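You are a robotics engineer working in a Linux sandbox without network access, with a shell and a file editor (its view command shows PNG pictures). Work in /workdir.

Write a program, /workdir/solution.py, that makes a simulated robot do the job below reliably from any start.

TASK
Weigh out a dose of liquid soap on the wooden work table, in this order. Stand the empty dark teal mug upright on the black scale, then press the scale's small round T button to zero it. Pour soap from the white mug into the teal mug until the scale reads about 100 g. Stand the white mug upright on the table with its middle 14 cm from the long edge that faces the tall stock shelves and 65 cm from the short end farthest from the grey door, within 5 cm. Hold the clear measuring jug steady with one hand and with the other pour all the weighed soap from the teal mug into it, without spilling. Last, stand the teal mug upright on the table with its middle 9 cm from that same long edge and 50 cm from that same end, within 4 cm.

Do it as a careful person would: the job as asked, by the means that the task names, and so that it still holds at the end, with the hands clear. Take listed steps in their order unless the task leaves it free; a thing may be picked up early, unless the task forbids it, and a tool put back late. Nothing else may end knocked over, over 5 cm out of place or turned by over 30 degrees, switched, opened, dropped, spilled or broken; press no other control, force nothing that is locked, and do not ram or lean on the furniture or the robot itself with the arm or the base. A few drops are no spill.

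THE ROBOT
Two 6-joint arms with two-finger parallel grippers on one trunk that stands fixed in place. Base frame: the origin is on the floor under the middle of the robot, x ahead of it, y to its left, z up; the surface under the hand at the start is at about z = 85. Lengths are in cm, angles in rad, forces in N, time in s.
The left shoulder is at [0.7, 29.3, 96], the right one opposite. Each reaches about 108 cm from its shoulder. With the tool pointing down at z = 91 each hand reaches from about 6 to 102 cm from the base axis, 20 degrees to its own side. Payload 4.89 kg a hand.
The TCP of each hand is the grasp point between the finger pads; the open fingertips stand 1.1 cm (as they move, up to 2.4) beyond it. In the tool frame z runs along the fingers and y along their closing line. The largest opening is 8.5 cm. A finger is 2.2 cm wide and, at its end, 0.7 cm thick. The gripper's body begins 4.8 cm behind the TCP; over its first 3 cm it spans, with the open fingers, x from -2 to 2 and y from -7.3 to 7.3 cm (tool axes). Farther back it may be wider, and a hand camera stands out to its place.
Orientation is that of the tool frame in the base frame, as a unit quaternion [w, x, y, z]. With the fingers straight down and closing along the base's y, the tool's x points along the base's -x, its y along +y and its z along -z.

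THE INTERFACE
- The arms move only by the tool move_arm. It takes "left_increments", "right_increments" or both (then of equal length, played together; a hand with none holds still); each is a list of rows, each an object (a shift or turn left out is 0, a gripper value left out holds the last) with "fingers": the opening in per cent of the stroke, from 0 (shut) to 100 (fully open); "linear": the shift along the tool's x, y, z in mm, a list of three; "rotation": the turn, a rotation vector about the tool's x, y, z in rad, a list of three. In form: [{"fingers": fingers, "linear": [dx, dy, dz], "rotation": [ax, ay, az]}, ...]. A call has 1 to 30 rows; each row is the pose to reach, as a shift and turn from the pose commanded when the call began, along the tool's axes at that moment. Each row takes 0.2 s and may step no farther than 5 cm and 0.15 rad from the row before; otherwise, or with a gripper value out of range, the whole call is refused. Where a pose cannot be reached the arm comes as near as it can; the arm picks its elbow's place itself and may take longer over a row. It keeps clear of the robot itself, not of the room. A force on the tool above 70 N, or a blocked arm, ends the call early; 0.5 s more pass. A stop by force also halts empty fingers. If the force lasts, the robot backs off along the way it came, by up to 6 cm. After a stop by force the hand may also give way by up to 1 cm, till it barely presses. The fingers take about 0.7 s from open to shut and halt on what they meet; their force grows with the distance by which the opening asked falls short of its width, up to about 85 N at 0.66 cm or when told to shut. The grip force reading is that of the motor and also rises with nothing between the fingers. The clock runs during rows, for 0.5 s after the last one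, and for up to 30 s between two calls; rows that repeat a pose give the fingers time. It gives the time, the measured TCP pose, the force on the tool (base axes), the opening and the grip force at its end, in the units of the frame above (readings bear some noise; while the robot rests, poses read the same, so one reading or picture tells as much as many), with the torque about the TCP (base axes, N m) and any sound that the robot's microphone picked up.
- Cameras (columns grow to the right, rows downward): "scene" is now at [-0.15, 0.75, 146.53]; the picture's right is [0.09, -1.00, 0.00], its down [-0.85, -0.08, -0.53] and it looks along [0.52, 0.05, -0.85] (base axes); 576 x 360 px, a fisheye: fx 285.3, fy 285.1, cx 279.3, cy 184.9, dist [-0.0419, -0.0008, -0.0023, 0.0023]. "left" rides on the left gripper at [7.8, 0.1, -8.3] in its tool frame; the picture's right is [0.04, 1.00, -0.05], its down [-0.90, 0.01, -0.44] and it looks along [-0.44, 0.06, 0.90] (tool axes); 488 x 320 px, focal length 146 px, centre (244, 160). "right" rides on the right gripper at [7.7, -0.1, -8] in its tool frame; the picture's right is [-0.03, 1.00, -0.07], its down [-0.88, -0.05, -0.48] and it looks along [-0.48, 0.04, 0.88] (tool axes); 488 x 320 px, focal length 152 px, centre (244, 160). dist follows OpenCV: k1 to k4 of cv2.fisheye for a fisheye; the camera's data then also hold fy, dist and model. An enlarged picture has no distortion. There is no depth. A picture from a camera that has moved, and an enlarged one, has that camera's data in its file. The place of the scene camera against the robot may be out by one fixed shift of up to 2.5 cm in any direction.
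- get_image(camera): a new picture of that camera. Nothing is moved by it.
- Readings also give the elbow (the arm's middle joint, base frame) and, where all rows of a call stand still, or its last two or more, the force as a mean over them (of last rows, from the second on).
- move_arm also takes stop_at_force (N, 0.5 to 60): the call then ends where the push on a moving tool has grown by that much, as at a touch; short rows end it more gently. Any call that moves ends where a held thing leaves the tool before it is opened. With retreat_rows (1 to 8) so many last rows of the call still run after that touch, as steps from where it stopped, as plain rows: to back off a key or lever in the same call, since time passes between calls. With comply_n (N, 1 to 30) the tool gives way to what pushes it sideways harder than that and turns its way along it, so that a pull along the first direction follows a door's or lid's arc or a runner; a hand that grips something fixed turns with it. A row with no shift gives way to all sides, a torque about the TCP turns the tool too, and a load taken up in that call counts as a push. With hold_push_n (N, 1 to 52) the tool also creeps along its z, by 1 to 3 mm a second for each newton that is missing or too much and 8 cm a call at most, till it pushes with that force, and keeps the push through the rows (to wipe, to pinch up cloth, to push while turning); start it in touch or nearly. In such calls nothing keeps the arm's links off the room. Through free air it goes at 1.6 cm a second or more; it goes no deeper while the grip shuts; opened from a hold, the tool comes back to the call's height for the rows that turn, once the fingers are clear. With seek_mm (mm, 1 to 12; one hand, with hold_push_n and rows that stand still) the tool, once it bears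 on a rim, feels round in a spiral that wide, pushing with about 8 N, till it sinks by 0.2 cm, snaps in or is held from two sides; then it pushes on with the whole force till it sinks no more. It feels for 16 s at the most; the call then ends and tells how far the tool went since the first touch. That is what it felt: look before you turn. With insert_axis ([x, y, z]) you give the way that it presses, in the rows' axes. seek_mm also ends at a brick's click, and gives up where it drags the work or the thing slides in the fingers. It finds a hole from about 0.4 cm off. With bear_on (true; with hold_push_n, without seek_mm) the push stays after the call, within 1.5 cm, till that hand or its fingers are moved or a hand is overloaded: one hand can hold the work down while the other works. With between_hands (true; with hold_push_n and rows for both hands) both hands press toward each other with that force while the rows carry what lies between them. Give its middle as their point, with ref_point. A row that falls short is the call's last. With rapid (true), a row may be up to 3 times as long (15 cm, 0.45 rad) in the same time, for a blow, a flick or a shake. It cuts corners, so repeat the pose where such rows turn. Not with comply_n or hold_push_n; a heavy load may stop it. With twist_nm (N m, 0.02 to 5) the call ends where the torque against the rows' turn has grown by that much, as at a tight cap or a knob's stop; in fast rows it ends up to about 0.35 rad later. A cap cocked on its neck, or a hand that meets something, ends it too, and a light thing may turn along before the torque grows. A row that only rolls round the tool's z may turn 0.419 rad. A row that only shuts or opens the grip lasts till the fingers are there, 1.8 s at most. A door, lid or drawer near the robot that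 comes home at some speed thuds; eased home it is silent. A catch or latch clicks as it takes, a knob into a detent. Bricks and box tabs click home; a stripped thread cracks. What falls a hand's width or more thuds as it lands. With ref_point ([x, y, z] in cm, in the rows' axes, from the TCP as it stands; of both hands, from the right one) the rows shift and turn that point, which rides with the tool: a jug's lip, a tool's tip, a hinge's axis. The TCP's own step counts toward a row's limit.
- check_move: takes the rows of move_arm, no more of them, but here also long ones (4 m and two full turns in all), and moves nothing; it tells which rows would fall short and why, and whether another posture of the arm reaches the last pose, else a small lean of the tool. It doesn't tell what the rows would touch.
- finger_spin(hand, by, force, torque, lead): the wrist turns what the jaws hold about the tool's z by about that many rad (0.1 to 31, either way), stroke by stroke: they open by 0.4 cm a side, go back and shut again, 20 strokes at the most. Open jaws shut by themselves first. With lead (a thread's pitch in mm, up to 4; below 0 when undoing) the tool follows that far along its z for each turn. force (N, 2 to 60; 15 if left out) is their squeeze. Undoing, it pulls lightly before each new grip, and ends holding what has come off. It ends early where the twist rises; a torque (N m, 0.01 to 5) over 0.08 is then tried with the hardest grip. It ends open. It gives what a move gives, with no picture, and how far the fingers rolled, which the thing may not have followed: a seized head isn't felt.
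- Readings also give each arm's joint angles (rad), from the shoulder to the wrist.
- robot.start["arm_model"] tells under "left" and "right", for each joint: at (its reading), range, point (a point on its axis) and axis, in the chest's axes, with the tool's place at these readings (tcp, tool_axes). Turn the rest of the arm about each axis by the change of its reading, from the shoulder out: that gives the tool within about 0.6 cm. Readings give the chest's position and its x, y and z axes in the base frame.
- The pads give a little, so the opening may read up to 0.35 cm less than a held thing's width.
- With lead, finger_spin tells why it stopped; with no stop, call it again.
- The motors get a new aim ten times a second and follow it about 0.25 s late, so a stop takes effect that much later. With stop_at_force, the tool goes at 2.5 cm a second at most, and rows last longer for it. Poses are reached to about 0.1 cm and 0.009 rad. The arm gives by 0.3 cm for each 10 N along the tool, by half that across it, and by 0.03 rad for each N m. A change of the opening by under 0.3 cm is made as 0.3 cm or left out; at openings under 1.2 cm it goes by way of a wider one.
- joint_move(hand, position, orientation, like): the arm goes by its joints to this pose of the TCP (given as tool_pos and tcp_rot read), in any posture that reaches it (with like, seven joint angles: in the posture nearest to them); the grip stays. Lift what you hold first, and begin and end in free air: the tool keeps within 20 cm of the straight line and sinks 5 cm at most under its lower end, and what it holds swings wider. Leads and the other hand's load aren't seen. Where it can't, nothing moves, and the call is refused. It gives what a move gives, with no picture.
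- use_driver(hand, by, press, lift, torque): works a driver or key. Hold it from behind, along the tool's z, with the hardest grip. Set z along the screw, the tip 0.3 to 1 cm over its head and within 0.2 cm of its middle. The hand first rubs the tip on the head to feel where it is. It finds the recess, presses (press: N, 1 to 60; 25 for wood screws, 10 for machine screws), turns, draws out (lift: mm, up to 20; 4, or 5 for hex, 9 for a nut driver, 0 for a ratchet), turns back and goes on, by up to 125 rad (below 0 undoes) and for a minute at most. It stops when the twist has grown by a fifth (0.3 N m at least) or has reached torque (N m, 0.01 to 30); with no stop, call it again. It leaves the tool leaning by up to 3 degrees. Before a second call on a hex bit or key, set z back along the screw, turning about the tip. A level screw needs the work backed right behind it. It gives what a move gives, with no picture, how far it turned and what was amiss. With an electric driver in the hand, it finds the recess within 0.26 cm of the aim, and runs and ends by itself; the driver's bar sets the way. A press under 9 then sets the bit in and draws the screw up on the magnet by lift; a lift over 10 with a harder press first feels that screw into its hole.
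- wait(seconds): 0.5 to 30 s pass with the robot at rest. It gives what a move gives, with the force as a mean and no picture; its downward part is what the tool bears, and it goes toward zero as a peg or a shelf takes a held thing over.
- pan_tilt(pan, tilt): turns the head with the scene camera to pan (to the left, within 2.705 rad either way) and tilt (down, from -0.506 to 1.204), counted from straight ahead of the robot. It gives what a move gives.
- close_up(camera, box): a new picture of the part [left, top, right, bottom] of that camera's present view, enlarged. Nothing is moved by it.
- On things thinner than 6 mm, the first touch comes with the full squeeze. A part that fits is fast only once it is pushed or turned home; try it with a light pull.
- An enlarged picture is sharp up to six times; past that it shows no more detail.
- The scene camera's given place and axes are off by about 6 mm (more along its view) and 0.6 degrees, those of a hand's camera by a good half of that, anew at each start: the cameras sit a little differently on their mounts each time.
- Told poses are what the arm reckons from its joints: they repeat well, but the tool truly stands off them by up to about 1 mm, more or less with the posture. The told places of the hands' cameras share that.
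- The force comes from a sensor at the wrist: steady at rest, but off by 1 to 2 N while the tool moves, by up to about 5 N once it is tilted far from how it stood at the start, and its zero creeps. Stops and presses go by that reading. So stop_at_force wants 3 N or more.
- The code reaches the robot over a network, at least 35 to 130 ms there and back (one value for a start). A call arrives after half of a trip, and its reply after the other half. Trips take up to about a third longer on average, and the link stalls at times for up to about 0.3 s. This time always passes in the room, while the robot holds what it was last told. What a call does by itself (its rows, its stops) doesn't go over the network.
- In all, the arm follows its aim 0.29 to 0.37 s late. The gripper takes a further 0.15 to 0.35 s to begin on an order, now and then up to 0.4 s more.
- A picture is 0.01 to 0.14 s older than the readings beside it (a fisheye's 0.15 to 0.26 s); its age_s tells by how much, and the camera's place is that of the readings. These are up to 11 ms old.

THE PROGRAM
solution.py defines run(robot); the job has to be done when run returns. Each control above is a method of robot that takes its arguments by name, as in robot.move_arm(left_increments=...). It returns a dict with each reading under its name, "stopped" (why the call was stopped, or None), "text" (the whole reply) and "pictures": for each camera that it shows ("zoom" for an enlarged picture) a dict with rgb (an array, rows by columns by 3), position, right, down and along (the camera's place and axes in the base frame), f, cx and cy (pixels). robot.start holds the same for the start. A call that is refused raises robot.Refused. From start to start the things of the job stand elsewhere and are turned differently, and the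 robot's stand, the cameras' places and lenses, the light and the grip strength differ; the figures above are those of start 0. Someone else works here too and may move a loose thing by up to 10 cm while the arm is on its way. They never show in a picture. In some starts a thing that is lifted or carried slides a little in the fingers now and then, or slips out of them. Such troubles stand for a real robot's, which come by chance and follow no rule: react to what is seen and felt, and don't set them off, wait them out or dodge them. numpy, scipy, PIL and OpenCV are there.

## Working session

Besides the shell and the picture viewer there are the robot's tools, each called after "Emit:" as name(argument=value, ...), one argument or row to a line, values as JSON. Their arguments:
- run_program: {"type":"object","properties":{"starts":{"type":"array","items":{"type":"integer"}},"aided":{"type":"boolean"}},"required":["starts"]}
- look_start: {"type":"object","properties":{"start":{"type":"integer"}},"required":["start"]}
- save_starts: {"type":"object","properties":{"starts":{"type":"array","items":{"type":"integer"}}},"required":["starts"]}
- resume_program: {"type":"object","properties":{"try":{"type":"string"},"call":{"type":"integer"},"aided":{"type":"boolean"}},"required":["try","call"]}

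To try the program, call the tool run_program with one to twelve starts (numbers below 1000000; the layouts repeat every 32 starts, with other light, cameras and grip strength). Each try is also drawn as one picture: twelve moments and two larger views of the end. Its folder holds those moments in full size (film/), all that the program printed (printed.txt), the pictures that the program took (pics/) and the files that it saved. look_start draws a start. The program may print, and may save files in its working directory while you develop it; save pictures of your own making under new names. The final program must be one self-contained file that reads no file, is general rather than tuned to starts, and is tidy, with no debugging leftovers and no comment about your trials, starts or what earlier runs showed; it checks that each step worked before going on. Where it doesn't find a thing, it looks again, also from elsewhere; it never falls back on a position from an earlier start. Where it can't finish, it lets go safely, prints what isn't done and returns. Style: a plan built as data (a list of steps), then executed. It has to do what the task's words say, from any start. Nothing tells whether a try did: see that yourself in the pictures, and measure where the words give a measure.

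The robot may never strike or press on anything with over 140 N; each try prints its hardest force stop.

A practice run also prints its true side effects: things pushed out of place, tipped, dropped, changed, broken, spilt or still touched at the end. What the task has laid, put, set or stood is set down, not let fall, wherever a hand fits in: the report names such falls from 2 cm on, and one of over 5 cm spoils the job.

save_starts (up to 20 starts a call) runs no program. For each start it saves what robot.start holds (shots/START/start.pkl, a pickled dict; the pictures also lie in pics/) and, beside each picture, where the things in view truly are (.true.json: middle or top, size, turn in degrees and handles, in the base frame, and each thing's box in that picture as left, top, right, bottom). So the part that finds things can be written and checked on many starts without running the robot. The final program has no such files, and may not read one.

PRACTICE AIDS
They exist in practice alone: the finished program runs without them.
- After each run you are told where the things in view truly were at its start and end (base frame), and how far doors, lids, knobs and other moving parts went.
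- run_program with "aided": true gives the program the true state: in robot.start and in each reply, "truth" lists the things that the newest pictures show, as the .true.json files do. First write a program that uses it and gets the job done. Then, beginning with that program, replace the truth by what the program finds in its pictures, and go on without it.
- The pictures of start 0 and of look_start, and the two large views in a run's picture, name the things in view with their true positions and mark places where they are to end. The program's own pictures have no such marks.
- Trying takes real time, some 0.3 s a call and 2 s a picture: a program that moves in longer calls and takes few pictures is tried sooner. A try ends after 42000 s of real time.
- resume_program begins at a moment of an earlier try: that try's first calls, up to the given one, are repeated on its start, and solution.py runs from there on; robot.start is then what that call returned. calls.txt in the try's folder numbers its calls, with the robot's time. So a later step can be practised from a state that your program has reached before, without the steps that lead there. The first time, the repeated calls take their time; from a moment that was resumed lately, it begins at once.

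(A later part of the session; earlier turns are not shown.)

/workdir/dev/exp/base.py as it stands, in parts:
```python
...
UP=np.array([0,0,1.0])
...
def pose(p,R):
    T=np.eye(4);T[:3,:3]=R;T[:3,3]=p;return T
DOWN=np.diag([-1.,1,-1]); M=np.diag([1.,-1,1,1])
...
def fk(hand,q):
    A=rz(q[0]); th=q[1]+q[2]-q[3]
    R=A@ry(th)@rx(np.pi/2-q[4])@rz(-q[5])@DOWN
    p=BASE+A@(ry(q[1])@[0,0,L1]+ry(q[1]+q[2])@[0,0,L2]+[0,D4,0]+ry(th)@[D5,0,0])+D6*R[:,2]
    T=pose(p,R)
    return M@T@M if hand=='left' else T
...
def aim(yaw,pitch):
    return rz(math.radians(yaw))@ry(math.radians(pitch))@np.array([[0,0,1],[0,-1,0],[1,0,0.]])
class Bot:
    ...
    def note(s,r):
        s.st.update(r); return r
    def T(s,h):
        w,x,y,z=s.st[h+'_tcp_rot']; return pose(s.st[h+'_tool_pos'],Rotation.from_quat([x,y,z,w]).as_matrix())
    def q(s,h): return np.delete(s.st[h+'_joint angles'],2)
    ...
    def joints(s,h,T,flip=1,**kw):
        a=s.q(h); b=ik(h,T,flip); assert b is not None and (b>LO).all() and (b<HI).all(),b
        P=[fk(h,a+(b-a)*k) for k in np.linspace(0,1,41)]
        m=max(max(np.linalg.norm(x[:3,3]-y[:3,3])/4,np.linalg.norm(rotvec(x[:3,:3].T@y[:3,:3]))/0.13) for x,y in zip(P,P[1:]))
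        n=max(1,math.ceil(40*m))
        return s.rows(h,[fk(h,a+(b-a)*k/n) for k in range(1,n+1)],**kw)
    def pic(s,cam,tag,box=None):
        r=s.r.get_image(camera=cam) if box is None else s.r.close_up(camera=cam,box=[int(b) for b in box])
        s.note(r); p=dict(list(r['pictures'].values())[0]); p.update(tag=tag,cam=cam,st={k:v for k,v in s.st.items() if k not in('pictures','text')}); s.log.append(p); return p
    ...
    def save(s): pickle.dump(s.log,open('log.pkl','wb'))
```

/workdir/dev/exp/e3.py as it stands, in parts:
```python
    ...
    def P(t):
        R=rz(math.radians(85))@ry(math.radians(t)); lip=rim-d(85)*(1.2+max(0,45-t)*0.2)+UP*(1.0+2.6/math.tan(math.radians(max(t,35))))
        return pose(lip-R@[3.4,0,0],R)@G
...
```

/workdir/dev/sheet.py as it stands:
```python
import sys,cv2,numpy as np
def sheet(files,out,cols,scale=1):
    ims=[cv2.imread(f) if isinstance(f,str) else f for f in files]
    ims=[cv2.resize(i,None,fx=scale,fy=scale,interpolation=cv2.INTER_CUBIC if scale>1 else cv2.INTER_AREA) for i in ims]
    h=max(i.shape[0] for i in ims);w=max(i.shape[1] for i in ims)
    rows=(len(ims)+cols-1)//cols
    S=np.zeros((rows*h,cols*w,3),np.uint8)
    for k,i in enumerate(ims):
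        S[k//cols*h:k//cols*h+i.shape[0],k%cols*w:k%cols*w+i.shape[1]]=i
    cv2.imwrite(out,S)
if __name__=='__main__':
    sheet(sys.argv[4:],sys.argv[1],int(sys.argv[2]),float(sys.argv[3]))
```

View /workdir/pics/a.png

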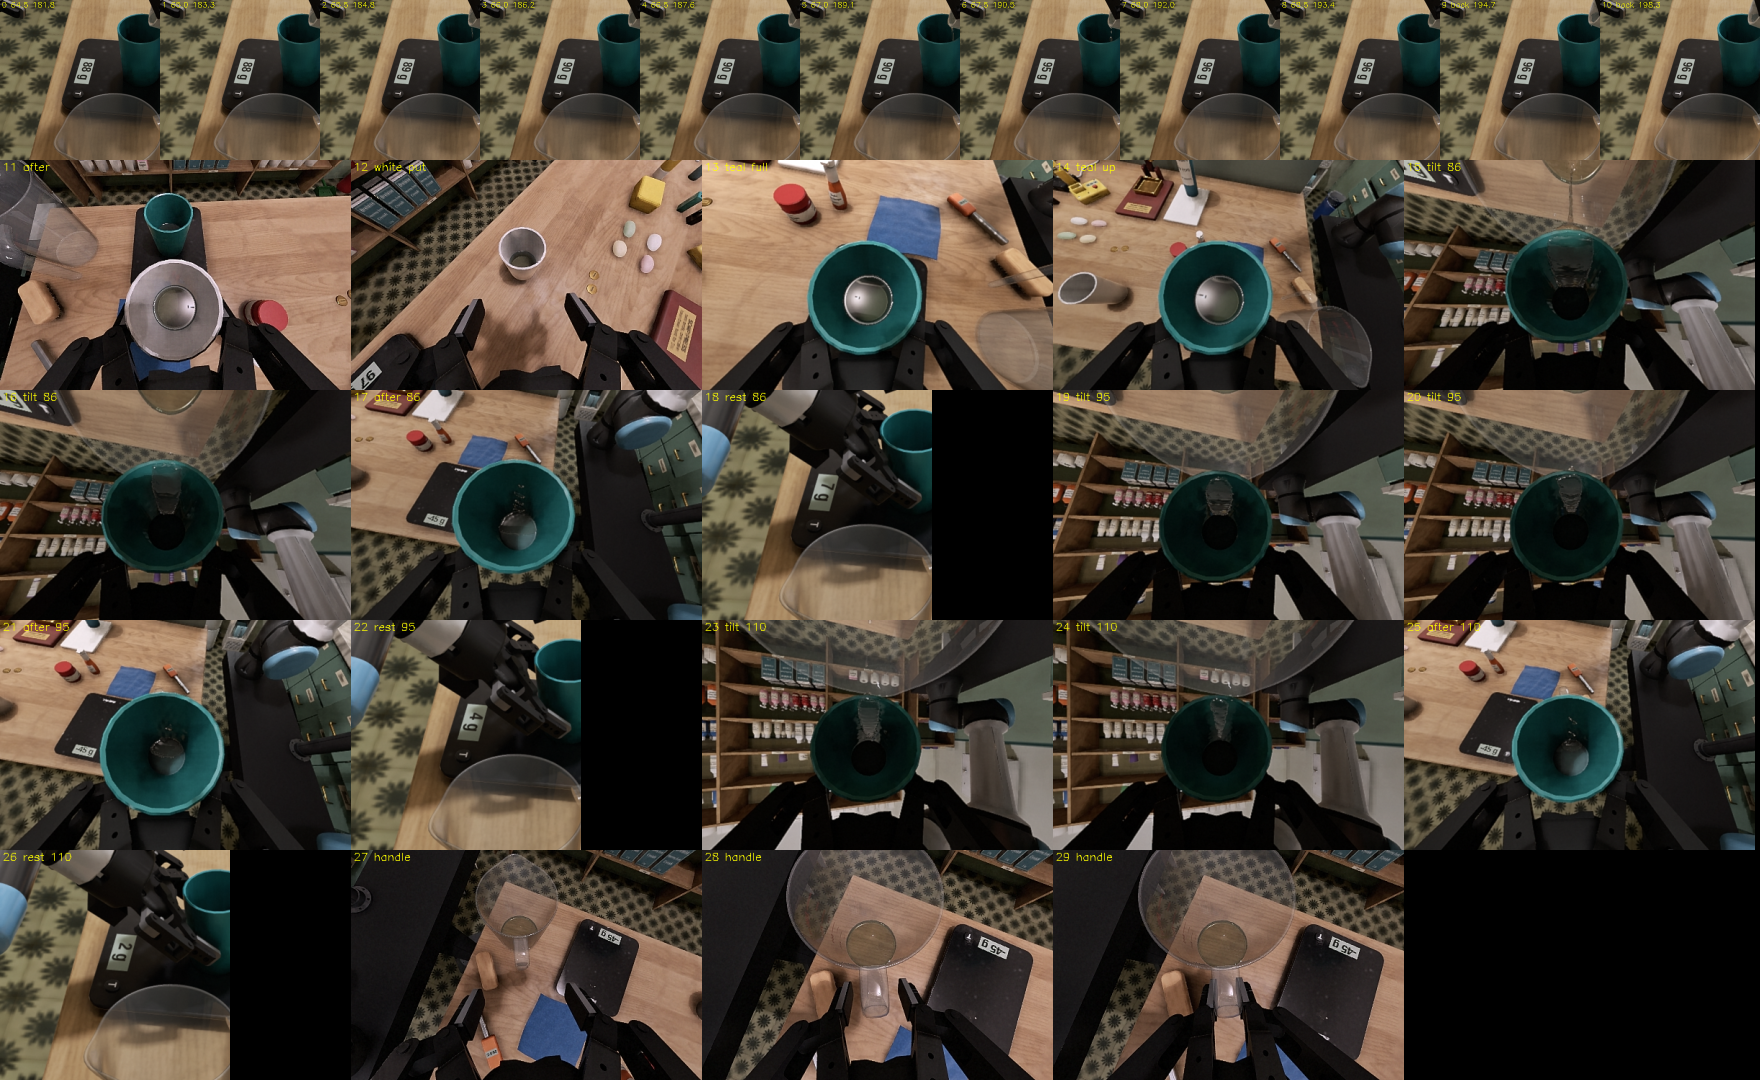

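```bash
cd /workdir; cat > /tmp/t.py <<'E'
import sys; sys.path.insert(0,'dev/exp'); sys.path.insert(0,'dev')
from base import *
from sheet import sheet
for run,sl in(('005',slice(2,30,2)),('006',slice(0,11))):
  L=pickle.load(open(f'runs/{run}_start0/log.pkl','rb'))
  for p in L[sl]:
    w,x,y,z=p['st']['right_tcp_rot']; R=Rotation.from_quat([x,y,z,w]).as_matrix(); q=np.delete(p['st']['right_joint angles'],2); R2=fk('right',q)
    print(p['tag'],round(math.degrees(math.atan2(-R[2,2],R[1,2]))-45,2),round(math.degrees(math.atan2(-R2[2,2],R2[1,2]))-45,2),p['st']['right_tool_pos'],[(x['centre'],x['tilt']) for x in p['st']['truth'] if 'mug' in x['name'] and x['tilt']>5])
ims=[]
for s in (1,3,4,6):
    d=pickle.load(open(f'shots/{s}/start.pkl','rb'))
    for h in('left','right'):
        p=d['pictures'][h]; T=pose(d[h+'_tool_pos'],DOWN); print(s,h,np.round(DOWN@(p['position']-T[:3,3]),2),np.round(DOWN@p['along'],2),np.round(DOWN@p['right'],2),p['f'],p['rgb'].shape)
        ims.append(p['rgb'][150:,60:430,::-1])
sheet(ims,'pics/a.png',4,1.1)
E
python3 /tmp/t.py
```

```text
42 86.3 42.09 42.17 [65.72, -7.6, 101.27] [([65.7, -9.0, 99.1], 44)]
44 90.6 44.2 44.23 [65.75, -7.56, 101.24] [([65.7, -9.0, 99.2], 46)]
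46 94.9 46.23 46.26 [65.76, -7.55, 101.21] [([65.7, -9.1, 99.2], 48)]
48 99.2 48.32 48.35 [65.78, -7.52, 101.21] [([65.7, -9.1, 99.2], 50)]
50 103.5 50.27 50.27 [65.78, -7.46, 101.18] [([65.7, -9.2, 99.3], 52)]
52 107.8 52.35 52.38 [65.79, -7.36, 101.12] [([65.7, -9.1, 99.3], 54)]
54 112.1 54.22 54.23 [65.79, -7.32, 101.16] [([65.7, -9.2, 99.4], 56)]
56 116.4 56.26 56.25 [65.79, -7.29, 101.22] [([65.7, -9.2, 99.5], 58)]
58 120.8 58.27 58.16 [65.8, -7.19, 101.19] [([65.7, -9.1, 99.5], 60)]
60 125.1 60.08 60.24 [65.81, -7.16, 101.23] [([65.7, -9.2, 99.7], 62)]
62 129.4 62.28 62.33 [65.81, -7.04, 101.21] [([65.7, -9.1, 99.7], 64)]
64 133.7 64.34 64.35 [65.8, -7.01, 101.26] [([65.7, -9.1, 99.8], 66)]
64 64.34 64.35 [65.8, -7.01, 101.26] [([65.7, -9.1, 99.8], 66)]
64 137.2 64.34 64.35 [65.8, -7.01, 101.26] [([65.7, -9.1, 99.8], 66)]
64.5 181.8 64.65 64.81 [65.94, -5.6, 101.23] [([65.8, -7.7, 99.8], 67)]
65.0 183.3 65.24 65.21 [65.94, -5.6, 101.28] [([65.8, -7.7, 99.9], 67)]
65.5 184.8 65.72 65.63 [65.93, -5.52, 101.28] [([65.8, -7.7, 99.9], 67)]
66.0 186.2 66.13 66.14 [65.94, -5.52, 101.24] [([65.8, -7.7, 99.9], 68)]
66.5 187.6 66.79 66.86 [65.96, -5.51, 101.26] [([65.8, -7.7, 99.9], 69)]
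67.0 189.1 67.22 67.22 [65.9, -5.52, 101.27] [([65.8, -7.7, 99.9], 69)]
67.5 190.5 67.69 67.7 [65.88, -5.45, 101.26] [([65.8, -7.6, 100.0], 69)]
68.0 192.0 68.1 68.15 [65.88, -5.44, 101.22] [([65.8, -7.6, 99.9], 70)]
68.5 193.4 68.61 68.53 [65.88, -5.44, 101.28] [([65.8, -7.7, 100.0], 70)]
back 194.7 59.66 59.58 [65.89, -5.77, 101.21] [([65.8, -7.7, 99.6], 61)]
back 198.3 59.74 59.69 [65.88, -5.75, 101.21] [([65.8, -7.7, 99.6], 61)]
1 left [ 8.29  0.22 -7.88] [-0.4   0.06  0.91] [ 0.11  0.99 -0.02] 160.3 (320, 488, 3)
1 right [ 8.27  0.07 -8.36] [-0.37  0.07  0.93] [-0.03  1.   -0.08] 143.7 (320, 488, 3)
3 left [ 8.   -0.43 -7.97] [-0.36 -0.05  0.93] [-0.07  1.    0.02] 148.8 (320, 488, 3)
3 right [ 7.97 -0.14 -8.09] [-0.51 -0.01  0.86] [0.07 1.   0.06] 147.3 (320, 488, 3)
4 left [ 7.84 -0.53 -8.58] [-0.42 -0.01  0.91] [-0.03  1.   -0.  ] 159.5 (320, 488, 3)
4 right [ 8.21 -0.42 -7.86] [-0.47 -0.06  0.88] [0.05 0.99 0.09] 161.2 (320, 488, 3)
6 left [ 8.05  0.13 -8.56] [-0.36 -0.02  0.93] [-0.01  1.    0.01] 142.6 (320, 488, 3)
6 right [ 8.48  0.35 -8.15] [-0.41  0.04  0.91] [ 0.01  1.   -0.04] 142.6 (320, 488, 3)
```

View /workdir/pics/a.png

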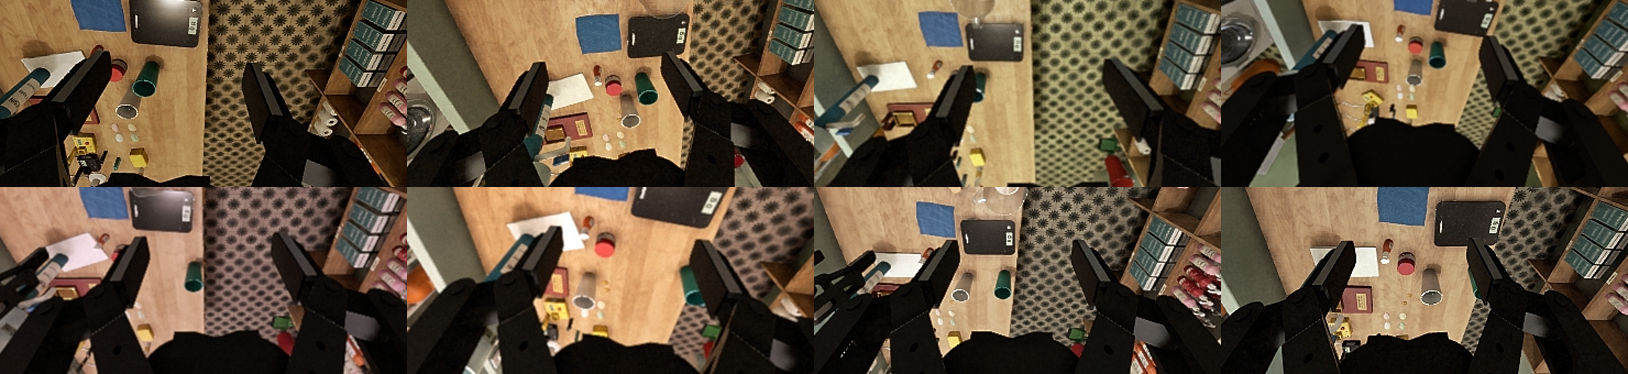

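```bash
cd /workdir; cat > dev/exp/e4.py <<'E'
def run(robot):
    b=Bot(robot)
    try: go(b)
    finally: b.save()
def fish(p,X):
    D=np.asarray(X,float)-p['position']; x,y,z=D@p['right'],D@p['down'],D@p['along']
    if 'dist' not in p: return np.stack([p['cx']+p['f']*x/z,p['cy']+p['f']*y/z],-1)
    r=np.hypot(x,y); t=np.arctan2(r,z); k=p['dist']; t=t*(1+k[0]*t**2+k[1]*t**4+k[2]*t**6+k[3]*t**8)
    return np.stack([p['cx']+p['f']*x/r*t,p['cy']+p['fy']*y/r*t],-1)
def go(b):
    for c,p in b.r.start['pictures'].items(): b.log.append(dict(p,tag='start',cam=c,st={k:v for k,v in b.st.items() if k not in('pictures','text')}))
    def d(y): return np.array([math.cos(math.radians(y)),math.sin(math.radians(y)),0])
    def box(p,c,r):
        u=fish(p,c); s=p['f']*r/np.linalg.norm(c-p['position']); H,W=p['rgb'].shape[:2]
        return [max(0,u[0]-s),max(0,u[1]-s),min(W,u[0]+s),min(H,u[1]+s)]
    b.note(b.r.pan_tilt(pan=0,tilt=0.75))
    b.joints('left',pose([52,34,124],aim(-60,50))); pl=b.pic('left','look')
    b.joints('right',pose([42,-40,128],aim(50,50))); b.pic('right','lookA')
    b.joints('right',pose([72,-36,131],aim(50,50))); b.pic('right','lookB')
    b.joints('right',pose([42,-40,128],aim(50,50))); pr=b.log[-2]
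    ps=b.pic('scene','all'); b.pic('scene','table',[150,70,430,340])
    T=b.st['truth']; get=lambda n:[np.array(t.get('centre',t.get('top'))) for t in T if t['name']==n]
    pan=get('table scale pan')[0]; jug=get('measuring jug')[0]; teal,white=get('tooth mug')
    b.pic('scene','scale',box(ps,pan+[0,2,0],17)); b.pic('scene','jug',box(ps,jug,16)); b.pic('scene','mugs',box(ps,(teal+white)/2,26))
    b.pic('left','scale',box(pl,pan,22)); b.pic('right','scale',box(pr,pan,28))
    b.joints('left',pose([80,30,122],aim(-60,50))); b.pic('left','lookB')
    b.joints('left',pose(teal+UP*10-d(-50)*8,aim(-50,45))); b.pic('left','teal near')
E
cat dev/exp/base.py dev/exp/e4.py > solution.py
```

```text
(no output)
```

Emit:
run_program(
  starts=[1,2,3,4,5,6,7,8],
  aided=true,
)

```text
start 1: the program ran to its end; ended at 23 s after 19 calls; force stops 0; side effects: none; picture: runs/007_start1/film.png
truly, at the start (base frame, cm): tooth mug middle [80.2, 11.1, 88.9], turned -169.0 degrees; table scale pan top [60.6, 14.1, 85.8], turned -180.0 degrees; tooth mug middle [91.5, 5.0, 88.9], turned -97.0 degrees; work table top [123.8, 20.7, 84.0], turned -175.0 degrees; measuring jug middle [41.4, 13.1, 91.3], turned 85.0 degrees; nail brush middle [38.7, -1.2, 85.8], turned -158.0 degrees; bath thermometer middle [41.7, -19.5, 84.6], turned 170.0 degrees
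truly, at the end (base frame, cm): tooth mug middle [80.2, 11.1, 88.9], turned -169.0 degrees; table scale pan top [60.6, 14.1, 85.8], turned -180.0 degrees; table scale tare button middle [55.0, 24.5, 85.9], slid to -0.0 (shut 0.0, open 0.2); tooth mug middle [91.5, 5.0, 88.9], turned -97.0 degrees; work table top [123.8, 20.7, 84.0], turned -175.0 degrees; measuring jug middle [41.4, 13.1, 91.3], turned 85.0 degrees; table scale middle [60.6, 15.9, 84.9], turned -180.0 degrees; face cream lid middle [80.5, -0.7, 88.2], turned -175.0 degrees; face cream jar middle [80.5, -0.7, 86.3], turned -175.0 degrees; guest shampoo flip top middle [73.4, -6.5, 91.6], turned to -0.0 degrees (shut 0.0, open 150.0); guest shampoo bottle middle [73.4, -6.6, 87.6], turned 180.0 degrees; blue cleaning cloth middle [58.5, -5.0, 84.1], its own corners [[65.7, 3.0, 84.1], [51.0, 2.1, 84.1], [51.5, -12.6, 84.1], [66.3, -11.7, 84.1]], 100% lying open; laundry token middle [99.1, 2.2, 84.1], turned -178.0 degrees; water softener tap middle [82.9, -17.2, 107.5], turned to 0.0 degrees (shut 0.0, open 90.0); nail brush middle [38.7, -1.2, 85.8], turned -158.0 degrees; water softener middle [84.0, -21.3, 100.8], turned -165.0 degrees
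truly, parts that move: water softener tap turns from 0 (shut) to 90 (open) degrees: 0 at the start, 0 to 0 on the way, 0 at the end; table scale tare button slides from 0 (shut) to 2 (open) mm: -0 at the start, -0 to -0 on the way, -0 at the end; guest shampoo flip top turns from 0 (shut) to 150 (open) degrees: -0 at the start, -0 to -0 on the way, -0 at the end; plasters drawer slides from 0 (shut) to 272 (open) mm: 0 at the start, 0 to 0 on the way, 0 at the end

start 2: the program ran to its end; ended at 20 s after 19 calls; force stops 0; side effects: none; picture: runs/007_start2/film.png
truly, at the start (base frame, cm): tooth mug middle [81.1, 21.0, 90.3], turned 131.0 degrees; table scale pan top [60.8, 11.5, 87.1], turned -177.0 degrees; tooth mug middle [87.2, -11.4, 90.3], turned -175.0 degrees; work table top [123.4, 18.6, 85.3], turned -174.0 degrees; measuring jug middle [41.2, 6.6, 92.6], turned 12.0 degrees; nail brush middle [43.1, -4.1, 87.0], turned -158.0 degrees; table scale middle [60.7, 13.3, 86.2], turned -177.0 degrees; bath thermometer middle [43.0, -19.2, 85.9], turned 165.0 degrees
truly, at the end (base frame, cm): tooth mug middle [81.1, 21.0, 90.3], turned 131.0 degrees; table scale pan top [60.8, 11.5, 87.1], turned -177.0 degrees; table scale tare button middle [54.8, 21.6, 87.3], slid to -0.0 (shut 0.0, open 0.2); tooth mug middle [87.2, -11.4, 90.3], turned -175.0 degrees; work table top [123.4, 18.6, 85.3], turned -174.0 degrees; measuring jug middle [41.2, 6.6, 92.6], turned 12.0 degrees; table scale middle [60.7, 13.3, 86.2], turned -177.0 degrees; face cream lid middle [80.3, -3.2, 89.9], turned -174.0 degrees; face cream jar middle [80.3, -3.2, 87.8], turned -174.0 degrees; plasters drawer middle [60.8, 11.8, 72.8], slid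 to 0.0 (shut 0.0, open 27.2); guest shampoo flip top middle [74.3, -8.7, 92.8], turned to -0.0 degrees (shut 0.0, open 150.0); guest shampoo bottle middle [74.3, -8.9, 88.8], turned -179.0 degrees; laundry token middle [99.0, 0.4, 85.5], turned -169.0 degrees; cloths drawer middle [102.6, 15.9, 72.8], slid to 0.0 (shut 0.0, open 27.2); blue cleaning cloth middle [58.4, -7.7, 85.4], its own corners [[65.5, 0.4, 85.4], [50.8, -0.7, 85.4], [51.5, -15.4, 85.4], [66.2, -14.4, 85.4]], 100% lying open; laundry token middle [105.3, 0.7, 85.5], turned -179.0 degrees
truly, parts that move: water softener tap turns from 0 (shut) to 90 (open) degrees: 0 at the start, 0 to 0 on the way, 0 at the end; table scale tare button slides from 0 (shut) to 2 (open) mm: -0 at the start, -0 to -0 on the way, -0 at the end; plasters drawer slides from 0 (shut) to 272 (open) mm: 0 at the start, 0 to 0 on the way, 0 at the end; guest shampoo flip top turns from 0 (shut) to 150 (open) degrees: -0 at the start, -0 to -0 on the way, -0 at the end; cloths drawer slides from 0 (shut) to 272 (open) mm: 0 at the start, 0 to 0 on the way, 0 at the end

start 3: the program ran to its end; ended at 24 s after 19 calls; force stops 0; side effects: none; picture: runs/007_start3/film.png
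truly, at the start (base frame, cm): tooth mug middle [79.3, -6.5, 89.2], turned -156.0 degrees; table scale pan top [61.7, 0.5, 86.1], turned 176.0 degrees; tooth mug middle [91.8, -15.3, 89.2], turned -9.0 degrees; work table top [123.0, 0.8, 84.3], turned 179.0 degrees; measuring jug middle [41.3, 0.6, 91.5], turned -4.0 degrees
truly, at the end (base frame, cm): tooth mug middle [79.3, -6.5, 89.2], turned -156.0 degrees; table scale pan top [61.7, 0.5, 86.1], turned 176.0 degrees; table scale tare button middle [57.1, 11.3, 86.2], slid to -0.0 (shut 0.0, open 0.2); tooth mug middle [91.8, -15.3, 89.2], turned -9.0 degrees; work table top [123.0, 0.8, 84.3], turned 179.0 degrees; measuring jug middle [41.3, 0.6, 91.5], turned -4.0 degrees; table scale middle [61.9, 2.3, 85.2], turned 176.0 degrees; face cream lid middle [77.7, -16.0, 88.4], turned 179.0 degrees; face cream jar middle [77.7, -16.0, 86.5], turned 179.0 degrees; guest shampoo flip top middle [70.8, -22.4, 91.7], turned to -0.0 degrees (shut 0.0, open 150.0); guest shampoo bottle middle [70.8, -22.6, 87.7], turned 177.0 degrees; blue cleaning cloth middle [55.4, -18.0, 84.4], its own corners [[63.4, -10.7, 84.4], [48.7, -10.1, 84.4], [47.6, -24.8, 84.4], [62.4, -25.4, 84.4]], 100% lying open; laundry token middle [102.3, -15.8, 84.4], turned -175.0 degrees; water softener tap middle [76.1, -42.4, 107.8], turned to 0.0 degrees (shut 0.0, open 90.0); worn soap end middle [112.2, -16.5, 84.9], turned -166.0 degrees; nail brush middle [34.2, -14.7, 85.9], turned -176.0 degrees
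truly, parts that move: water softener tap turns from 0 (shut) to 90 (open) degrees: 0 at the start, 0 to 0 on the way, 0 at the end; guest shampoo flip top turns from 0 (shut) to 150 (open) degrees: -0 at the start, -0 to -0 on the way, -0 at the end; table scale tare button slides from 0 (shut) to 2 (open) mm: -0 at the start, -0 to -0 on the way, -0 at the end; plasters drawer slides from 0 (shut) to 272 (open) mm: 0 at the start, 0 to 0 on the way, 0 at the end; cloths drawer slides from 0 (shut) to 272 (open) mm: 0 at the start, 0 to 0 on the way, 0 at the end

start 4: the program ran to its end; ended at 22 s after 19 calls; force stops 0; side effects: none; picture: runs/007_start4/film.png
truly, at the start (base frame, cm): tooth mug middle [85.5, 10.1, 90.1], turned -151.0 degrees; table scale pan top [57.4, -1.5, 87.0], turned 173.0 degrees; table scale tare button middle [53.2, 9.4, 87.1], slid to -0.0 (shut 0.0, open 0.2); tooth mug middle [94.3, -23.4, 90.1], turned -13.0 degrees; work table top [120.8, -1.4, 85.2], turned 179.0 degrees; measuring jug middle [38.3, 2.8, 92.4], turned 147.0 degrees; nail brush middle [34.7, -17.2, 86.8], turned -137.0 degrees; blue cleaning cloth middle [53.1, -19.7, 85.3], its own corners [[61.1, -12.5, 85.3], [46.4, -11.8, 85.3], [45.3, -26.4, 85.3], [60.0, -27.2, 85.3]], 100% lying open; water softener tap middle [74.6, -33.2, 108.7], turned to 0.0 degrees (shut 0.0, open 90.0); guest shampoo flip top middle [68.5, -23.1, 92.8], turned to -0.0 degrees (shut 0.0, open 150.0); table scale middle [57.7, 0.2, 86.1], turned 173.0 degrees; guest shampoo bottle middle [68.5, -23.2, 88.8], turned -179.0 degrees; bath thermometer middle [33.9, -32.9, 85.8], turned -156.0 degrees; face cream lid middle [75.4, -17.9, 89.7], turned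 179.0 degrees
truly, at the end (base frame, cm): tooth mug middle [85.5, 10.1, 90.1], turned -151.0 degrees; table scale pan top [57.4, -1.5, 87.0], turned 173.0 degrees; table scale tare button middle [53.2, 9.4, 87.1], slid to -0.0 (shut 0.0, open 0.2); tooth mug middle [94.3, -23.4, 90.1], turned -13.0 degrees; work table top [120.8, -1.4, 85.2], turned 179.0 degrees; measuring jug middle [38.3, 2.8, 92.4], turned 147.0 degrees; table scale middle [57.7, 0.2, 86.1], turned 173.0 degrees; face cream lid middle [75.4, -17.9, 89.7], turned 179.0 degrees; face cream jar middle [75.4, -17.9, 87.6], turned 179.0 degrees; cloths drawer middle [99.8, -1.6, 72.7], slid to 0.0 (shut 0.0, open 27.2); water softener tap middle [74.6, -33.2, 108.7], turned to 0.0 degrees (shut 0.0, open 90.0); plasters drawer middle [57.8, -0.6, 72.7], slid to 0.0 (shut 0.0, open 27.2); laundry token middle [96.4, -17.5, 85.3], turned 178.0 degrees; laundry token middle [100.7, -16.8, 85.3], turned 179.0 degrees; guest shampoo flip top middle [68.5, -23.1, 92.8], turned to -0.0 degrees (shut 0.0, open 150.0); guest shampoo bottle middle [68.5, -23.2, 88.8], turned -179.0 degrees
truly, parts that move: table scale tare button slides from 0 (shut) to 2 (open) mm: -0 at the start, -0 to -0 on the way, -0 at the end; water softener tap turns from 0 (shut) to 90 (open) degrees: 0 at the start, 0 to 0 on the way, 0 at the end; guest shampoo flip top turns from 0 (shut) to 150 (open) degrees: -0 at the start, -0 to -0 on the way, -0 at the end; soap press lever turns from 100 (shut) to 0 (open) degrees: 100 at the start, 100 to 100 on the way, 100 at the end; cloths drawer slides from 0 (shut) to 272 (open) mm: 0 at the start, 0 to 0 on the way, 0 at the end; plasters drawer slides from 0 (shut) to 272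 (open) mm: 0 at the start, 0 to 0 on the way, 0 at the end

start 5: the program ran to its end; ended at 22 s after 19 calls; force stops 0; side effects: none; picture: runs/007_start5/film.png
truly, at the start (base frame, cm): tooth mug middle [92.3, 16.5, 90.5], turned 87.0 degrees; table scale pan top [68.6, 10.1, 87.4], turned -172.0 degrees; tooth mug middle [97.4, -4.5, 90.5], turned 82.0 degrees; work table top [129.2, 15.9, 85.6], turned -176.0 degrees; measuring jug middle [47.2, 10.6, 92.9], turned 102.0 degrees; nail brush middle [48.3, -4.8, 87.2], turned 179.0 degrees; bath thermometer middle [50.5, -22.9, 86.2], turned 178.0 degrees; blue cleaning cloth middle [63.4, -8.3, 85.7], its own corners [[70.7, -0.5, 85.7], [56.0, -1.1, 85.7], [56.2, -15.8, 85.7], [71.0, -15.2, 85.7]], 100% lying open; guest shampoo flip top middle [79.6, -10.4, 94.1], turned to -0.0 degrees (shut 0.0, open 150.0); water softener tap middle [84.9, -29.3, 109.1], turned to 0.0 degrees (shut 0.0, open 90.0)
truly, at the end (base frame, cm): tooth mug middle [92.3, 16.5, 90.5], turned 87.0 degrees; table scale pan top [68.6, 10.1, 87.4], turned -172.0 degrees; table scale tare button middle [61.7, 19.6, 87.5], slid to -0.0 (shut 0.0, open 0.2); tooth mug middle [97.4, -4.5, 90.5], turned 82.0 degrees; work table top [129.2, 15.9, 85.6], turned -176.0 degrees; measuring jug middle [47.2, 10.6, 92.9], turned 102.0 degrees; table scale middle [68.4, 11.9, 86.5], turned -172.0 degrees; face cream lid middle [85.4, -4.5, 89.8], turned -176.0 degrees; face cream jar middle [85.4, -4.5, 87.9], turned -176.0 degrees; guest shampoo flip top middle [79.6, -10.4, 94.1], turned to -0.0 degrees (shut 0.0, open 150.0); laundry token middle [106.6, -2.2, 85.7], turned -176.0 degrees; guest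 shampoo bottle middle [79.6, -10.5, 89.6], turned 179.0 degrees; laundry token middle [110.7, -0.6, 85.7], turned 0.0 degrees; blue cleaning cloth middle [63.4, -8.3, 85.7], its own corners [[70.7, -0.5, 85.7], [56.0, -1.1, 85.7], [56.2, -15.8, 85.7], [71.0, -15.2, 85.7]], 100% lying open; worn soap end middle [119.9, -2.2, 86.2], turned -161.0 degrees
truly, parts that move: guest shampoo flip top turns from 0 (shut) to 150 (open) degrees: -0 at the start, -0 to -0 on the way, -0 at the end; water softener tap turns from 0 (shut) to 90 (open) degrees: 0 at the start, 0 to 0 on the way, 0 at the end; table scale tare button slides from 0 (shut) to 2 (open) mm: -0 at the start, -0 to -0 on the way, -0 at the end; cloths drawer slides from 0 (shut) to 272 (open) mm: 0 at the start, 0 to 0 on the way, 0 at the end; plasters drawer slides from 0 (shut) to 272 (open) mm: 0 at the start, 0 to 0 on the way, 0 at the end

start 6: the program ran to its end; ended at 23 s after 19 calls; force stops 0; side effects: none; picture: runs/007_start6/film.png
truly, at the start (base frame, cm): tooth mug middle [87.5, 10.3, 90.2], turned 148.0 degrees; table scale pan top [66.2, 2.8, 87.1], turned 179.0 degrees; tooth mug middle [89.2, -7.5, 90.2], turned -19.0 degrees; work table top [127.2, -2.5, 85.3], turned 175.0 degrees; measuring jug middle [43.1, 11.3, 92.5], turned -75.0 degrees; nail brush middle [41.2, -7.0, 86.9], turned -149.0 degrees; blue cleaning cloth middle [58.5, -16.4, 85.4], its own corners [[67.0, -9.8, 85.4], [52.4, -8.1, 85.4], [50.3, -22.6, 85.4], [64.9, -24.3, 85.4]], 100% lying open; guest shampoo flip top middle [73.4, -21.8, 93.6], turned to -0.0 degrees (shut 0.0, open 150.0); bath thermometer middle [41.2, -29.5, 85.9], turned 167.0 degrees; table scale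 middle [66.2, 4.6, 86.2], turned 179.0 degrees; guest shampoo bottle middle [73.4, -21.9, 89.2], turned 178.0 degrees
truly, at the end (base frame, cm): tooth mug middle [87.5, 10.3, 90.2], turned 148.0 degrees; table scale pan top [66.2, 2.8, 87.1], turned 179.0 degrees; table scale tare button middle [60.8, 13.2, 87.2], slid to -0.0 (shut 0.0, open 0.2); tooth mug middle [89.2, -7.5, 90.2], turned -19.0 degrees; work table top [127.2, -2.5, 85.3], turned 175.0 degrees; measuring jug middle [43.1, 11.3, 92.5], turned -75.0 degrees; table scale middle [66.2, 4.6, 86.2], turned 179.0 degrees; face cream lid middle [80.9, -16.0, 89.8], turned 175.0 degrees; face cream jar middle [80.9, -16.0, 87.7], turned 175.0 degrees; plasters drawer middle [64.4, 2.4, 72.7], slid to 0.0 (shut 0.0, open 27.2); guest shampoo flip top middle [73.4, -21.8, 93.6], turned to -0.0 degrees (shut 0.0, open 150.0); laundry token middle [101.6, -15.7, 85.4], turned -10.0 degrees; cloths drawer middle [106.3, -1.3, 72.7], slid to 0.0 (shut 0.0, open 27.2); guest shampoo bottle middle [73.4, -21.9, 89.2], turned 178.0 degrees; bath thermometer middle [41.2, -29.5, 85.9], turned 167.0 degrees; blue cleaning cloth middle [58.5, -16.4, 85.4], its own corners [[67.0, -9.8, 85.4], [52.4, -8.1, 85.4], [50.3, -22.6, 85.4], [64.9, -24.3, 85.4]], 100% lying open
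truly, parts that move: guest shampoo flip top turns from 0 (shut) to 150 (open) degrees: -0 at the start, -0 to -0 on the way, -0 at the end; water softener tap turns from 0 (shut) to 90 (open) degrees: 0 at the start, 0 to 0 on the way, 0 at the end; table scale tare button slides from 0 (shut) to 2 (open) mm: -0 at the start, -0 to -0 on the way, -0 at the end; plasters drawer slides from 0 (shut) to 272 (open) mm: 0 at the start, 0 to 0 on the way, 0 at the end; cloths drawer slides from 0 (shut) to 272 (open) mm: 0 at the start, 0 to 0 on the way, 0 at the end

start 7: the program ran to its end; ended at 24 s after 19 calls; force stops 0; side effects: none; picture: runs/007_start7/film.png
truly, at the start (base frame, cm): tooth mug middle [89.8, 22.0, 90.2], turned 75.0 degrees; table scale pan top [64.6, 10.5, 87.0], turned -179.0 degrees; tooth mug middle [100.8, 1.9, 90.2], turned -169.0 degrees; work table top [127.8, 13.7, 85.2], turned -178.0 degrees; measuring jug middle [41.8, 15.0, 92.5], turned -84.0 degrees; nail brush middle [39.8, -0.3, 86.8], turned 178.0 degrees; bath thermometer middle [43.4, -24.0, 85.8], turned -169.0 degrees; blue cleaning cloth middle [61.2, -8.3, 85.3], its own corners [[68.9, -0.7, 85.3], [54.1, -0.8, 85.3], [53.8, -15.5, 85.3], [68.6, -15.5, 85.3]], 100% lying open
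truly, at the end (base frame, cm): tooth mug middle [89.8, 22.0, 90.2], turned 75.0 degrees; table scale pan top [64.6, 10.5, 87.0], turned -179.0 degrees; table scale tare button middle [59.0, 20.8, 87.1], slid to -0.0 (shut 0.0, open 0.2); tooth mug middle [100.8, 1.9, 90.2], turned -169.0 degrees; work table top [127.8, 13.7, 85.2], turned -178.0 degrees; measuring jug middle [41.8, 15.0, 92.5], turned -84.0 degrees; table scale middle [64.6, 12.3, 86.1], turned -179.0 degrees; face cream lid middle [83.4, -5.3, 89.3], turned -178.0 degrees; face cream jar middle [83.4, -5.3, 87.4], turned -178.0 degrees; plasters drawer middle [64.9, 11.0, 72.7], slid to 0.0 (shut 0.0, open 27.2); cloths drawer middle [106.8, 12.4, 72.7], slid to 0.0 (shut 0.0, open 27.2); guest shampoo flip top middle [77.8, -11.5, 92.9], turned to -0.0 degrees (shut 0.0, open 150.0); guest shampoo bottle middle [77.8, -11.6, 88.8], turned -176.0 degrees; bath thermometer middle [43.4, -24.0, 85.8], turned -169.0 degrees
truly, parts that move: water softener tap turns from 0 (shut) to 90 (open) degrees: 0 at the start, 0 to 0 on the way, 0 at the end; table scale tare button slides from 0 (shut) to 2 (open) mm: -0 at the start, -0 to -0 on the way, -0 at the end; plasters drawer slides from 0 (shut) to 272 (open) mm: 0 at the start, 0 to 0 on the way, 0 at the end; cloths drawer slides from 0 (shut) to 272 (open) mm: 0 at the start, 0 to 0 on the way, 0 at the end; guest shampoo flip top turns from 0 (shut) to 150 (open) degrees: -0 at the start, -0 to -0 on the way, -0 at the end

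start 8: the program ran to its end; ended at 25 s after 19 calls; force stops 0; side effects: none; picture: runs/007_start8/film.png
truly, at the start (base frame, cm): tooth mug middle [85.5, -5.3, 90.5], turned 68.0 degrees; table scale pan top [67.9, -1.9, 87.4], turned 169.0 degrees; tooth mug middle [97.5, -29.5, 90.5], turned 82.0 degrees; work table top [129.1, -7.1, 85.6], turned 175.0 degrees; measuring jug middle [45.1, 7.5, 92.8], turned 76.0 degrees; nail brush middle [43.7, -10.2, 87.4], turned -176.0 degrees
truly, at the end (base frame, cm): tooth mug middle [85.5, -5.3, 90.5], turned 68.0 degrees; table scale pan top [67.9, -1.9, 87.4], turned 169.0 degrees; table scale tare button middle [64.4, 9.4, 87.5], slid to -0.0 (shut 0.0, open 0.2); tooth mug middle [97.5, -29.5, 90.5], turned 82.0 degrees; work table top [129.1, -7.1, 85.6], turned 175.0 degrees; measuring jug middle [45.1, 7.5, 92.8], turned 76.0 degrees; table scale middle [68.2, -0.1, 86.5], turned 169.0 degrees; face cream lid middle [82.7, -20.2, 90.1], turned 175.0 degrees; face cream jar middle [82.7, -20.2, 88.0], turned 175.0 degrees; guest shampoo flip top middle [76.2, -25.8, 93.7], turned to -0.0 degrees (shut 0.0, open 150.0); guest shampoo bottle middle [76.2, -25.9, 89.4], turned 175.0 degrees; blue cleaning cloth middle [60.3, -20.4, 85.7], its own corners [[68.8, -13.9, 85.7], [54.2, -12.0, 85.7], [52.0, -26.6, 85.7], [66.6, -28.4, 85.7]], 100% lying open; laundry token middle [102.8, -22.3, 85.7], turned 172.0 degrees; laundry token middle [108.7, -22.6, 85.7], turned 178.0 degrees; nail brush middle [43.7, -10.2, 87.4], turned -176.0 degrees; water softener tap middle [80.5, -42.5, 109.1], turned to 0.0 degrees (shut 0.0, open 90.0)
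truly, parts that move: water softener tap turns from 0 (shut) to 90 (open) degrees: 0 at the start, 0 to 0 on the way, 0 at the end; guest shampoo flip top turns from 0 (shut) to 150 (open) degrees: -0 at the start, -0 to -0 on the way, -0 at the end; table scale tare button slides from 0 (shut) to 2 (open) mm: -0 at the start, -0 to -0 on the way, -0 at the end; plasters drawer slides from 0 (shut) to 272 (open) mm: 0 at the start, 0 to 0 on the way, 0 at the end; cloths drawer slides from 0 (shut) to 272 (open) mm: 0 at the start, 0 to 0 on the way, 0 at the end
```

```bash
cd /workdir; mkdir -p dev/parts; cat > dev/parts/00_head.py <<'E'
"""Weigh out 100 g of liquid soap and pour it into the measuring jug.

Lengths are in cm, in the base frame. Angles are in rad unless written with DEG.
A pose is a 4x4 matrix; most helpers also take whole arrays of angles or poses.
The job is the list PLAN at the end of the file.
"""
import base64
import itertools
import math
import zlib
from dataclasses import dataclass

import cv2
import numpy as np
from scipy import ndimage, optimize
from scipy.spatial.transform import Rotation

DEG = math.pi / 180
UP = np.array([0.0, 0.0, 1.0])
HANDS = ("left", "right")
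OTHER = {"left": "right", "right": "left"}

# Shapes of the things. A mug's or the jug's place is the middle of its rim.
MUG_HEIGHT, MUG_RIM, MUG_BORE, MUG_FOOT = 9.8, 3.55, 3.3, 3.05
JUG_HEIGHT, JUG_RIM, JUG_FOOT, JUG_SPOUT = 14.5, 5.9, 4.9, 7.2
# The scale's frame lies in the middle of its top, with x along the line of digits.
SCALE_SIZE, SCALE_HEIGHT = (17.0, 22.0), 1.8
PAN = np.array([0.0, 1.8, 0.0])
BUTTON = np.array([5.55, -8.7, 0.2])
DISPLAY, DISPLAY_SIZE = np.array([0.0, -8.5, 0.0]), (6.0, 2.4)
TABLE_TOP, TABLE_WIDTH = 85.0, 70.0


class Trouble(Exception):
    """A step cannot be finished."""


E
cat > dev/parts/10_geometry.py <<'E'
# ---------------------------------------------------------------- geometry

def vec(*parts):
    return np.stack(np.broadcast_arrays(*parts), -1).astype(float)


def heading(yaw):
    return vec(np.cos(yaw), np.sin(yaw), 0)


def wrap(angle):
    return (angle + math.pi) % (2 * math.pi) - math.pi


def length(vectors):
    return np.linalg.norm(vectors, axis=-1)


def apart(a, b):
    """Distance in the horizontal plane."""
    return length((a - b)[..., :2])


def shift(offset):
    offset = np.asarray(offset, float)
    pose = np.tile(np.eye(4), offset.shape[:-1] + (1, 1))
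    pose[..., :3, 3] = offset
    return pose


def turn(axis, angle):
    i, j = {"x": (1, 2), "y": (2, 0), "z": (0, 1)}[axis]
    pose = np.tile(np.eye(4), np.shape(angle) + (1, 1))
    pose[..., i, i] = pose[..., j, j] = np.cos(angle)
    pose[..., j, i] = np.sin(angle)
    pose[..., i, j] = -np.sin(angle)
    return pose


def place(pose, points):
    """Points given in the frame of a pose, in the frame outside it."""
    points = np.asarray(points, float)
    flat = points.reshape(-1, 3) @ np.swapaxes(pose[..., :3, :3], -1, -2) + pose[..., None, :3, 3]
    return flat.reshape(pose.shape[:-2] + points.shape)


def rotvec(pose):
    return Rotation.from_matrix(pose[..., :3, :3]).as_rotvec()


LEVEL_TOOL = np.array([[0.0, 0, 1, 0], [0, -1, 0, 0], [1, 0, 0, 0], [0, 0, 0, 1]])


def tool_pose(point, yaw, pitch, roll=0.0):
    """Fingers toward yaw, pitched down; without roll the camera is on top."""
    return shift(point) @ turn("z", yaw) @ turn("y", pitch) @ LEVEL_TOOL @ turn("z", roll)


def blend(a, b, share):
    """The pose that lies a share of the way from a to b."""
    share = np.asarray(share, float)[..., None]
    pose = shift(a[..., :3, 3] + share * (b[..., :3, 3] - a[..., :3, 3]))
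    pose[..., :3, :3] = a[..., :3, :3] @ Rotation.from_rotvec(share * rotvec(np.linalg.inv(a) @ b)).as_matrix()
    return pose


def line(a, b, count=8):
    return blend(a, b, np.linspace(0, 1, count))


def paced(path, step, swing):
    """Rows along a path, at most step cm and swing rad apart, easing in and out."""
    moves = np.linalg.inv(path[:-1]) @ path[1:]
    effort = np.hypot(length(moves[:, :3, 3]) / step, length(rotvec(moves)) / swing) + 1e-9
    marks = np.concatenate([[0], np.cumsum(effort)])
    for count in itertools.count(1):
        rows = np.arange(1, count + 1)
        speeds = np.minimum(1, np.minimum(rows, rows[::-1]) / 3)
        if speeds.sum() >= marks[-1]:
            break
    where = np.interp(np.cumsum(speeds) / speeds.sum() * marks[-1], marks, np.arange(len(path)))
    index = np.minimum(where.astype(int), len(path) - 2)
    return blend(path[index], path[index + 1], where - index)


def grid(*ranges):
    """All combinations of the values, one combination a row."""
    return np.stack(np.meshgrid(*ranges, indexing="ij"), -1).reshape(-1, len(ranges)).astype(float)


def around(middle, reach, step):
    return middle + np.arange(-reach, reach + step / 2, step)


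E
cat > dev/parts/20_view.py <<'E'
# ---------------------------------------------------------------- pictures

def sample(image, pixels):
    """Bilinear values of an image at an array of (column, row); zero outside it."""
    flat = np.clip(pixels, -9, 9999).reshape(-1, 2).astype(np.float32)
    sheet = np.pad(flat, ((0, -len(flat) % 1024), (0, 0))).reshape(-1, 1024, 2)
    values = cv2.remap(image, sheet, None, cv2.INTER_LINEAR).reshape((-1,) + image.shape[2:])
    return values[:len(flat)].reshape(pixels.shape[:-1] + image.shape[2:])


def blur(image, sigma):
    return cv2.GaussianBlur(image, (0, 0), float(sigma))


class View:
    """One picture with its camera; correction is added to the camera's told place."""

    def __init__(self, picture, correction=0.0):
        self.picture = picture
        self.eye = np.asarray(picture["position"], float) + correction
        self.axes = np.array([picture["right"], picture["down"], picture["along"]], float)
        self.image = np.asarray(picture["rgb"], np.float32)
        self.size = np.array(self.image.shape[1::-1])
        self.tones = np.log(blur(self.image, 0.9) + 20)
        self.fields = {}

    def project(self, points):
        lens = self.picture
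        local = (points - self.eye) @ self.axes.T
        if lens.get("model") == "fisheye":
            radius = length(local[..., :2]) + 1e-9
            angle = np.arctan2(radius, local[..., 2])
            factor = angle * np.polyval(list(lens["dist"])[::-1] + [1], angle ** 2) / radius
        else:
            factor = 1 / np.maximum(local[..., 2], 1e-3)
        focal = [lens["f"], lens.get("fy", lens["f"])]
        return local[..., :2] * factor[..., None] * focal + [lens["cx"] - 0.5, lens["cy"] - 0.5]

    def shows(self, points):
        pixels = self.project(points)
        return ((pixels > 1) & (pixels < self.size - 2)).all(-1)

    def pixels_per_cm(self, point):
        return length(self.project(point + self.axes[0]) - self.project(point))

    def onto(self, points, height):
        """Where the rays through the points meet a level plane."""
        rays = points - self.eye
        return self.eye + rays * ((height - self.eye[2]) / np.minimum(rays[..., 2:], -1e-3))

    def tone(self, points):
        """Log of red, green and blue at the points."""
        return sample(self.tones, self.project(points))

    def hue(self, points):
        """Log ratios red/green and green/blue at the points."""
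        return -np.diff(self.tone(points), axis=-1)

    def field(self, sigma, signed):
        """Edge directions, each as long as the edge is distinct, smeared over sigma pixels.

        A signed field points to the brighter side; the other holds doubled angles.
        """
        key = (round(2 * math.log2(np.clip(sigma, 0.7, 16))), signed)
        if key not in self.fields:
            down, right = np.gradient(self.tones, axis=(0, 1))
            if signed:
                field = np.dstack([right[..., 0], down[..., 0]])
                field /= length(field)[..., None] + 0.05
            else:
                field = np.dstack([(right ** 2 - down ** 2).sum(-1), (2 * right * down).sum(-1)])
                strength = np.sqrt((right ** 2 + down ** 2).sum(-1))[..., None]
                field /= (strength + 0.035) ** 2
            self.fields[key] = blur(field, 2 ** (key[0] / 2))
        return self.fields[key]

    def match(self, outline, slack, signed=False):
        """How well an outline (..., segments, 2, 3) lies on edges, give or take slack cm.

        A signed outline has the brighter side on its left, seen from the camera.
        """
        ends = self.project(outline)
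        run = ends[..., 1, :] - ends[..., 0, :]
        x, y = np.moveaxis(run / (length(run)[..., None] + 1e-9), -1, 0)
        expected = vec(y, -x) if signed else vec(y * y - x * x, -2 * x * y)
        sigma = slack * self.pixels_per_cm(outline.reshape(-1, 3).mean(0))
        found = sample(self.field(sigma, signed), ends.mean(-2))
        return (found * expected).sum(-1).mean(-1)


def segments(points):
    """The pieces of a chain of points."""
    return np.stack([points[..., :-1, :], points[..., 1:, :]], -2)


def chain(corners, pieces):
    corners = np.asarray(corners, float)
    return np.concatenate([segments(np.linspace(a, b, pieces + 1)) for a, b in zip(corners, corners[1:])])


def ring(radius, height, pieces=32, start=0.0, span=2 * math.pi):
    return segments(np.reshape(radius, (-1, 1)) * heading(start + np.linspace(0, span, pieces + 1)) + height * UP)


def climb(score, start, steps, slacks):
    """Refine parameters by maximising score(parameters, slack) with less and less slack."""
    best, steps = np.asarray(start, float), np.asarray(steps, float)
    simplex = np.vstack([np.zeros(len(best)), np.eye(len(best))])
    for slack in slacks:
        result = optimize.minimize(lambda x: -score(best + x * steps * slack, slack), simplex[0], method="Nelder-Mead",
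                                   options={"initial_simplex": simplex, "xatol": 0.05, "fatol": 1e-4})
        best = best + result.x * steps * slack
    return best, -result.fun


E
cat > dev/lib.py <<'E'
import glob,pickle,sys,os,time
sys.path.insert(0,'/workdir/dev')
from sheet import sheet
for _f in sorted(glob.glob('/workdir/dev/parts/*.py')): exec(compile(open(_f).read(),_f,'exec'))
np.set_printoptions(precision=2,suppress=True,linewidth=200)
def st_pose(st,h):
    w,x,y,z=st[h+'_tcp_rot']; T=shift(st[h+'_tool_pos']); T[:3,:3]=Rotation.from_quat([x,y,z,w]).as_matrix(); return T
def load(run): return pickle.load(open(f'/workdir/runs/{run}/log.pkl','rb'))
def pick(L,cam,tag): return [p for p in L if p['cam']==cam and p['tag']==tag][0]
def truth(L,name): return [t for t in L[-1]['st']['truth'] if t['name']==name]
def overlay(view,outline,s=2,pad=25,size=None):
    im=cv2.resize(view.image[...,::-1].astype(np.uint8),None,fx=s,fy=s,interpolation=cv2.INTER_CUBIC)
    uv=(view.project(outline.reshape(-1,2,3).mean(1))+0.5)*s
    for u,v in np.clip(uv,-99,9999): cv2.circle(im,(int(u),int(v)),1,(0,255,0),-1)
    l,t=np.clip(uv.min(0)-pad*s,0,view.size*s-20).astype(int); r,b=np.clip(uv.max(0)+pad*s,20,9999).astype(int)
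    im=im[t:b,l:r]
    if size: k=size/max(im.shape[:2]); im=cv2.resize(im,None,fx=k,fy=k,interpolation=cv2.INTER_AREA)
    return np.ascontiguousarray(im)
E
cat > /tmp/t.py <<'E'
import sys; sys.path.insert(0,'dev')
from lib import *
ims=[]
for s,h in((2,'left'),(5,'right'),(7,'right'),(8,'left')):
    L=load(f'007_start{s}'); P=[p for p in L if p['cam']==h and p['f']<200]
    p=dict(P[0]); p['rgb']=np.mean([q['rgb'] for q in P],0); p['rgb']=255*(p['rgb']/255)**0.6; v=View(p); T=st_pose(p['st'],h)
    o=chain([(-1.1,4.25,-2.6),(-1.1,4.25,1.1),(1.1,4.25,1.1),(1.1,4.95,1.1),(1.1,4.95,-2.6)],6); o=np.concatenate([o,o*[1,-1,1]])
    ims.append(overlay(v,place(T,o),3.5,14))
sheet(ims,'pics/a.png',2)
E
python3 /tmp/t.py
```

```text
(no output)
```

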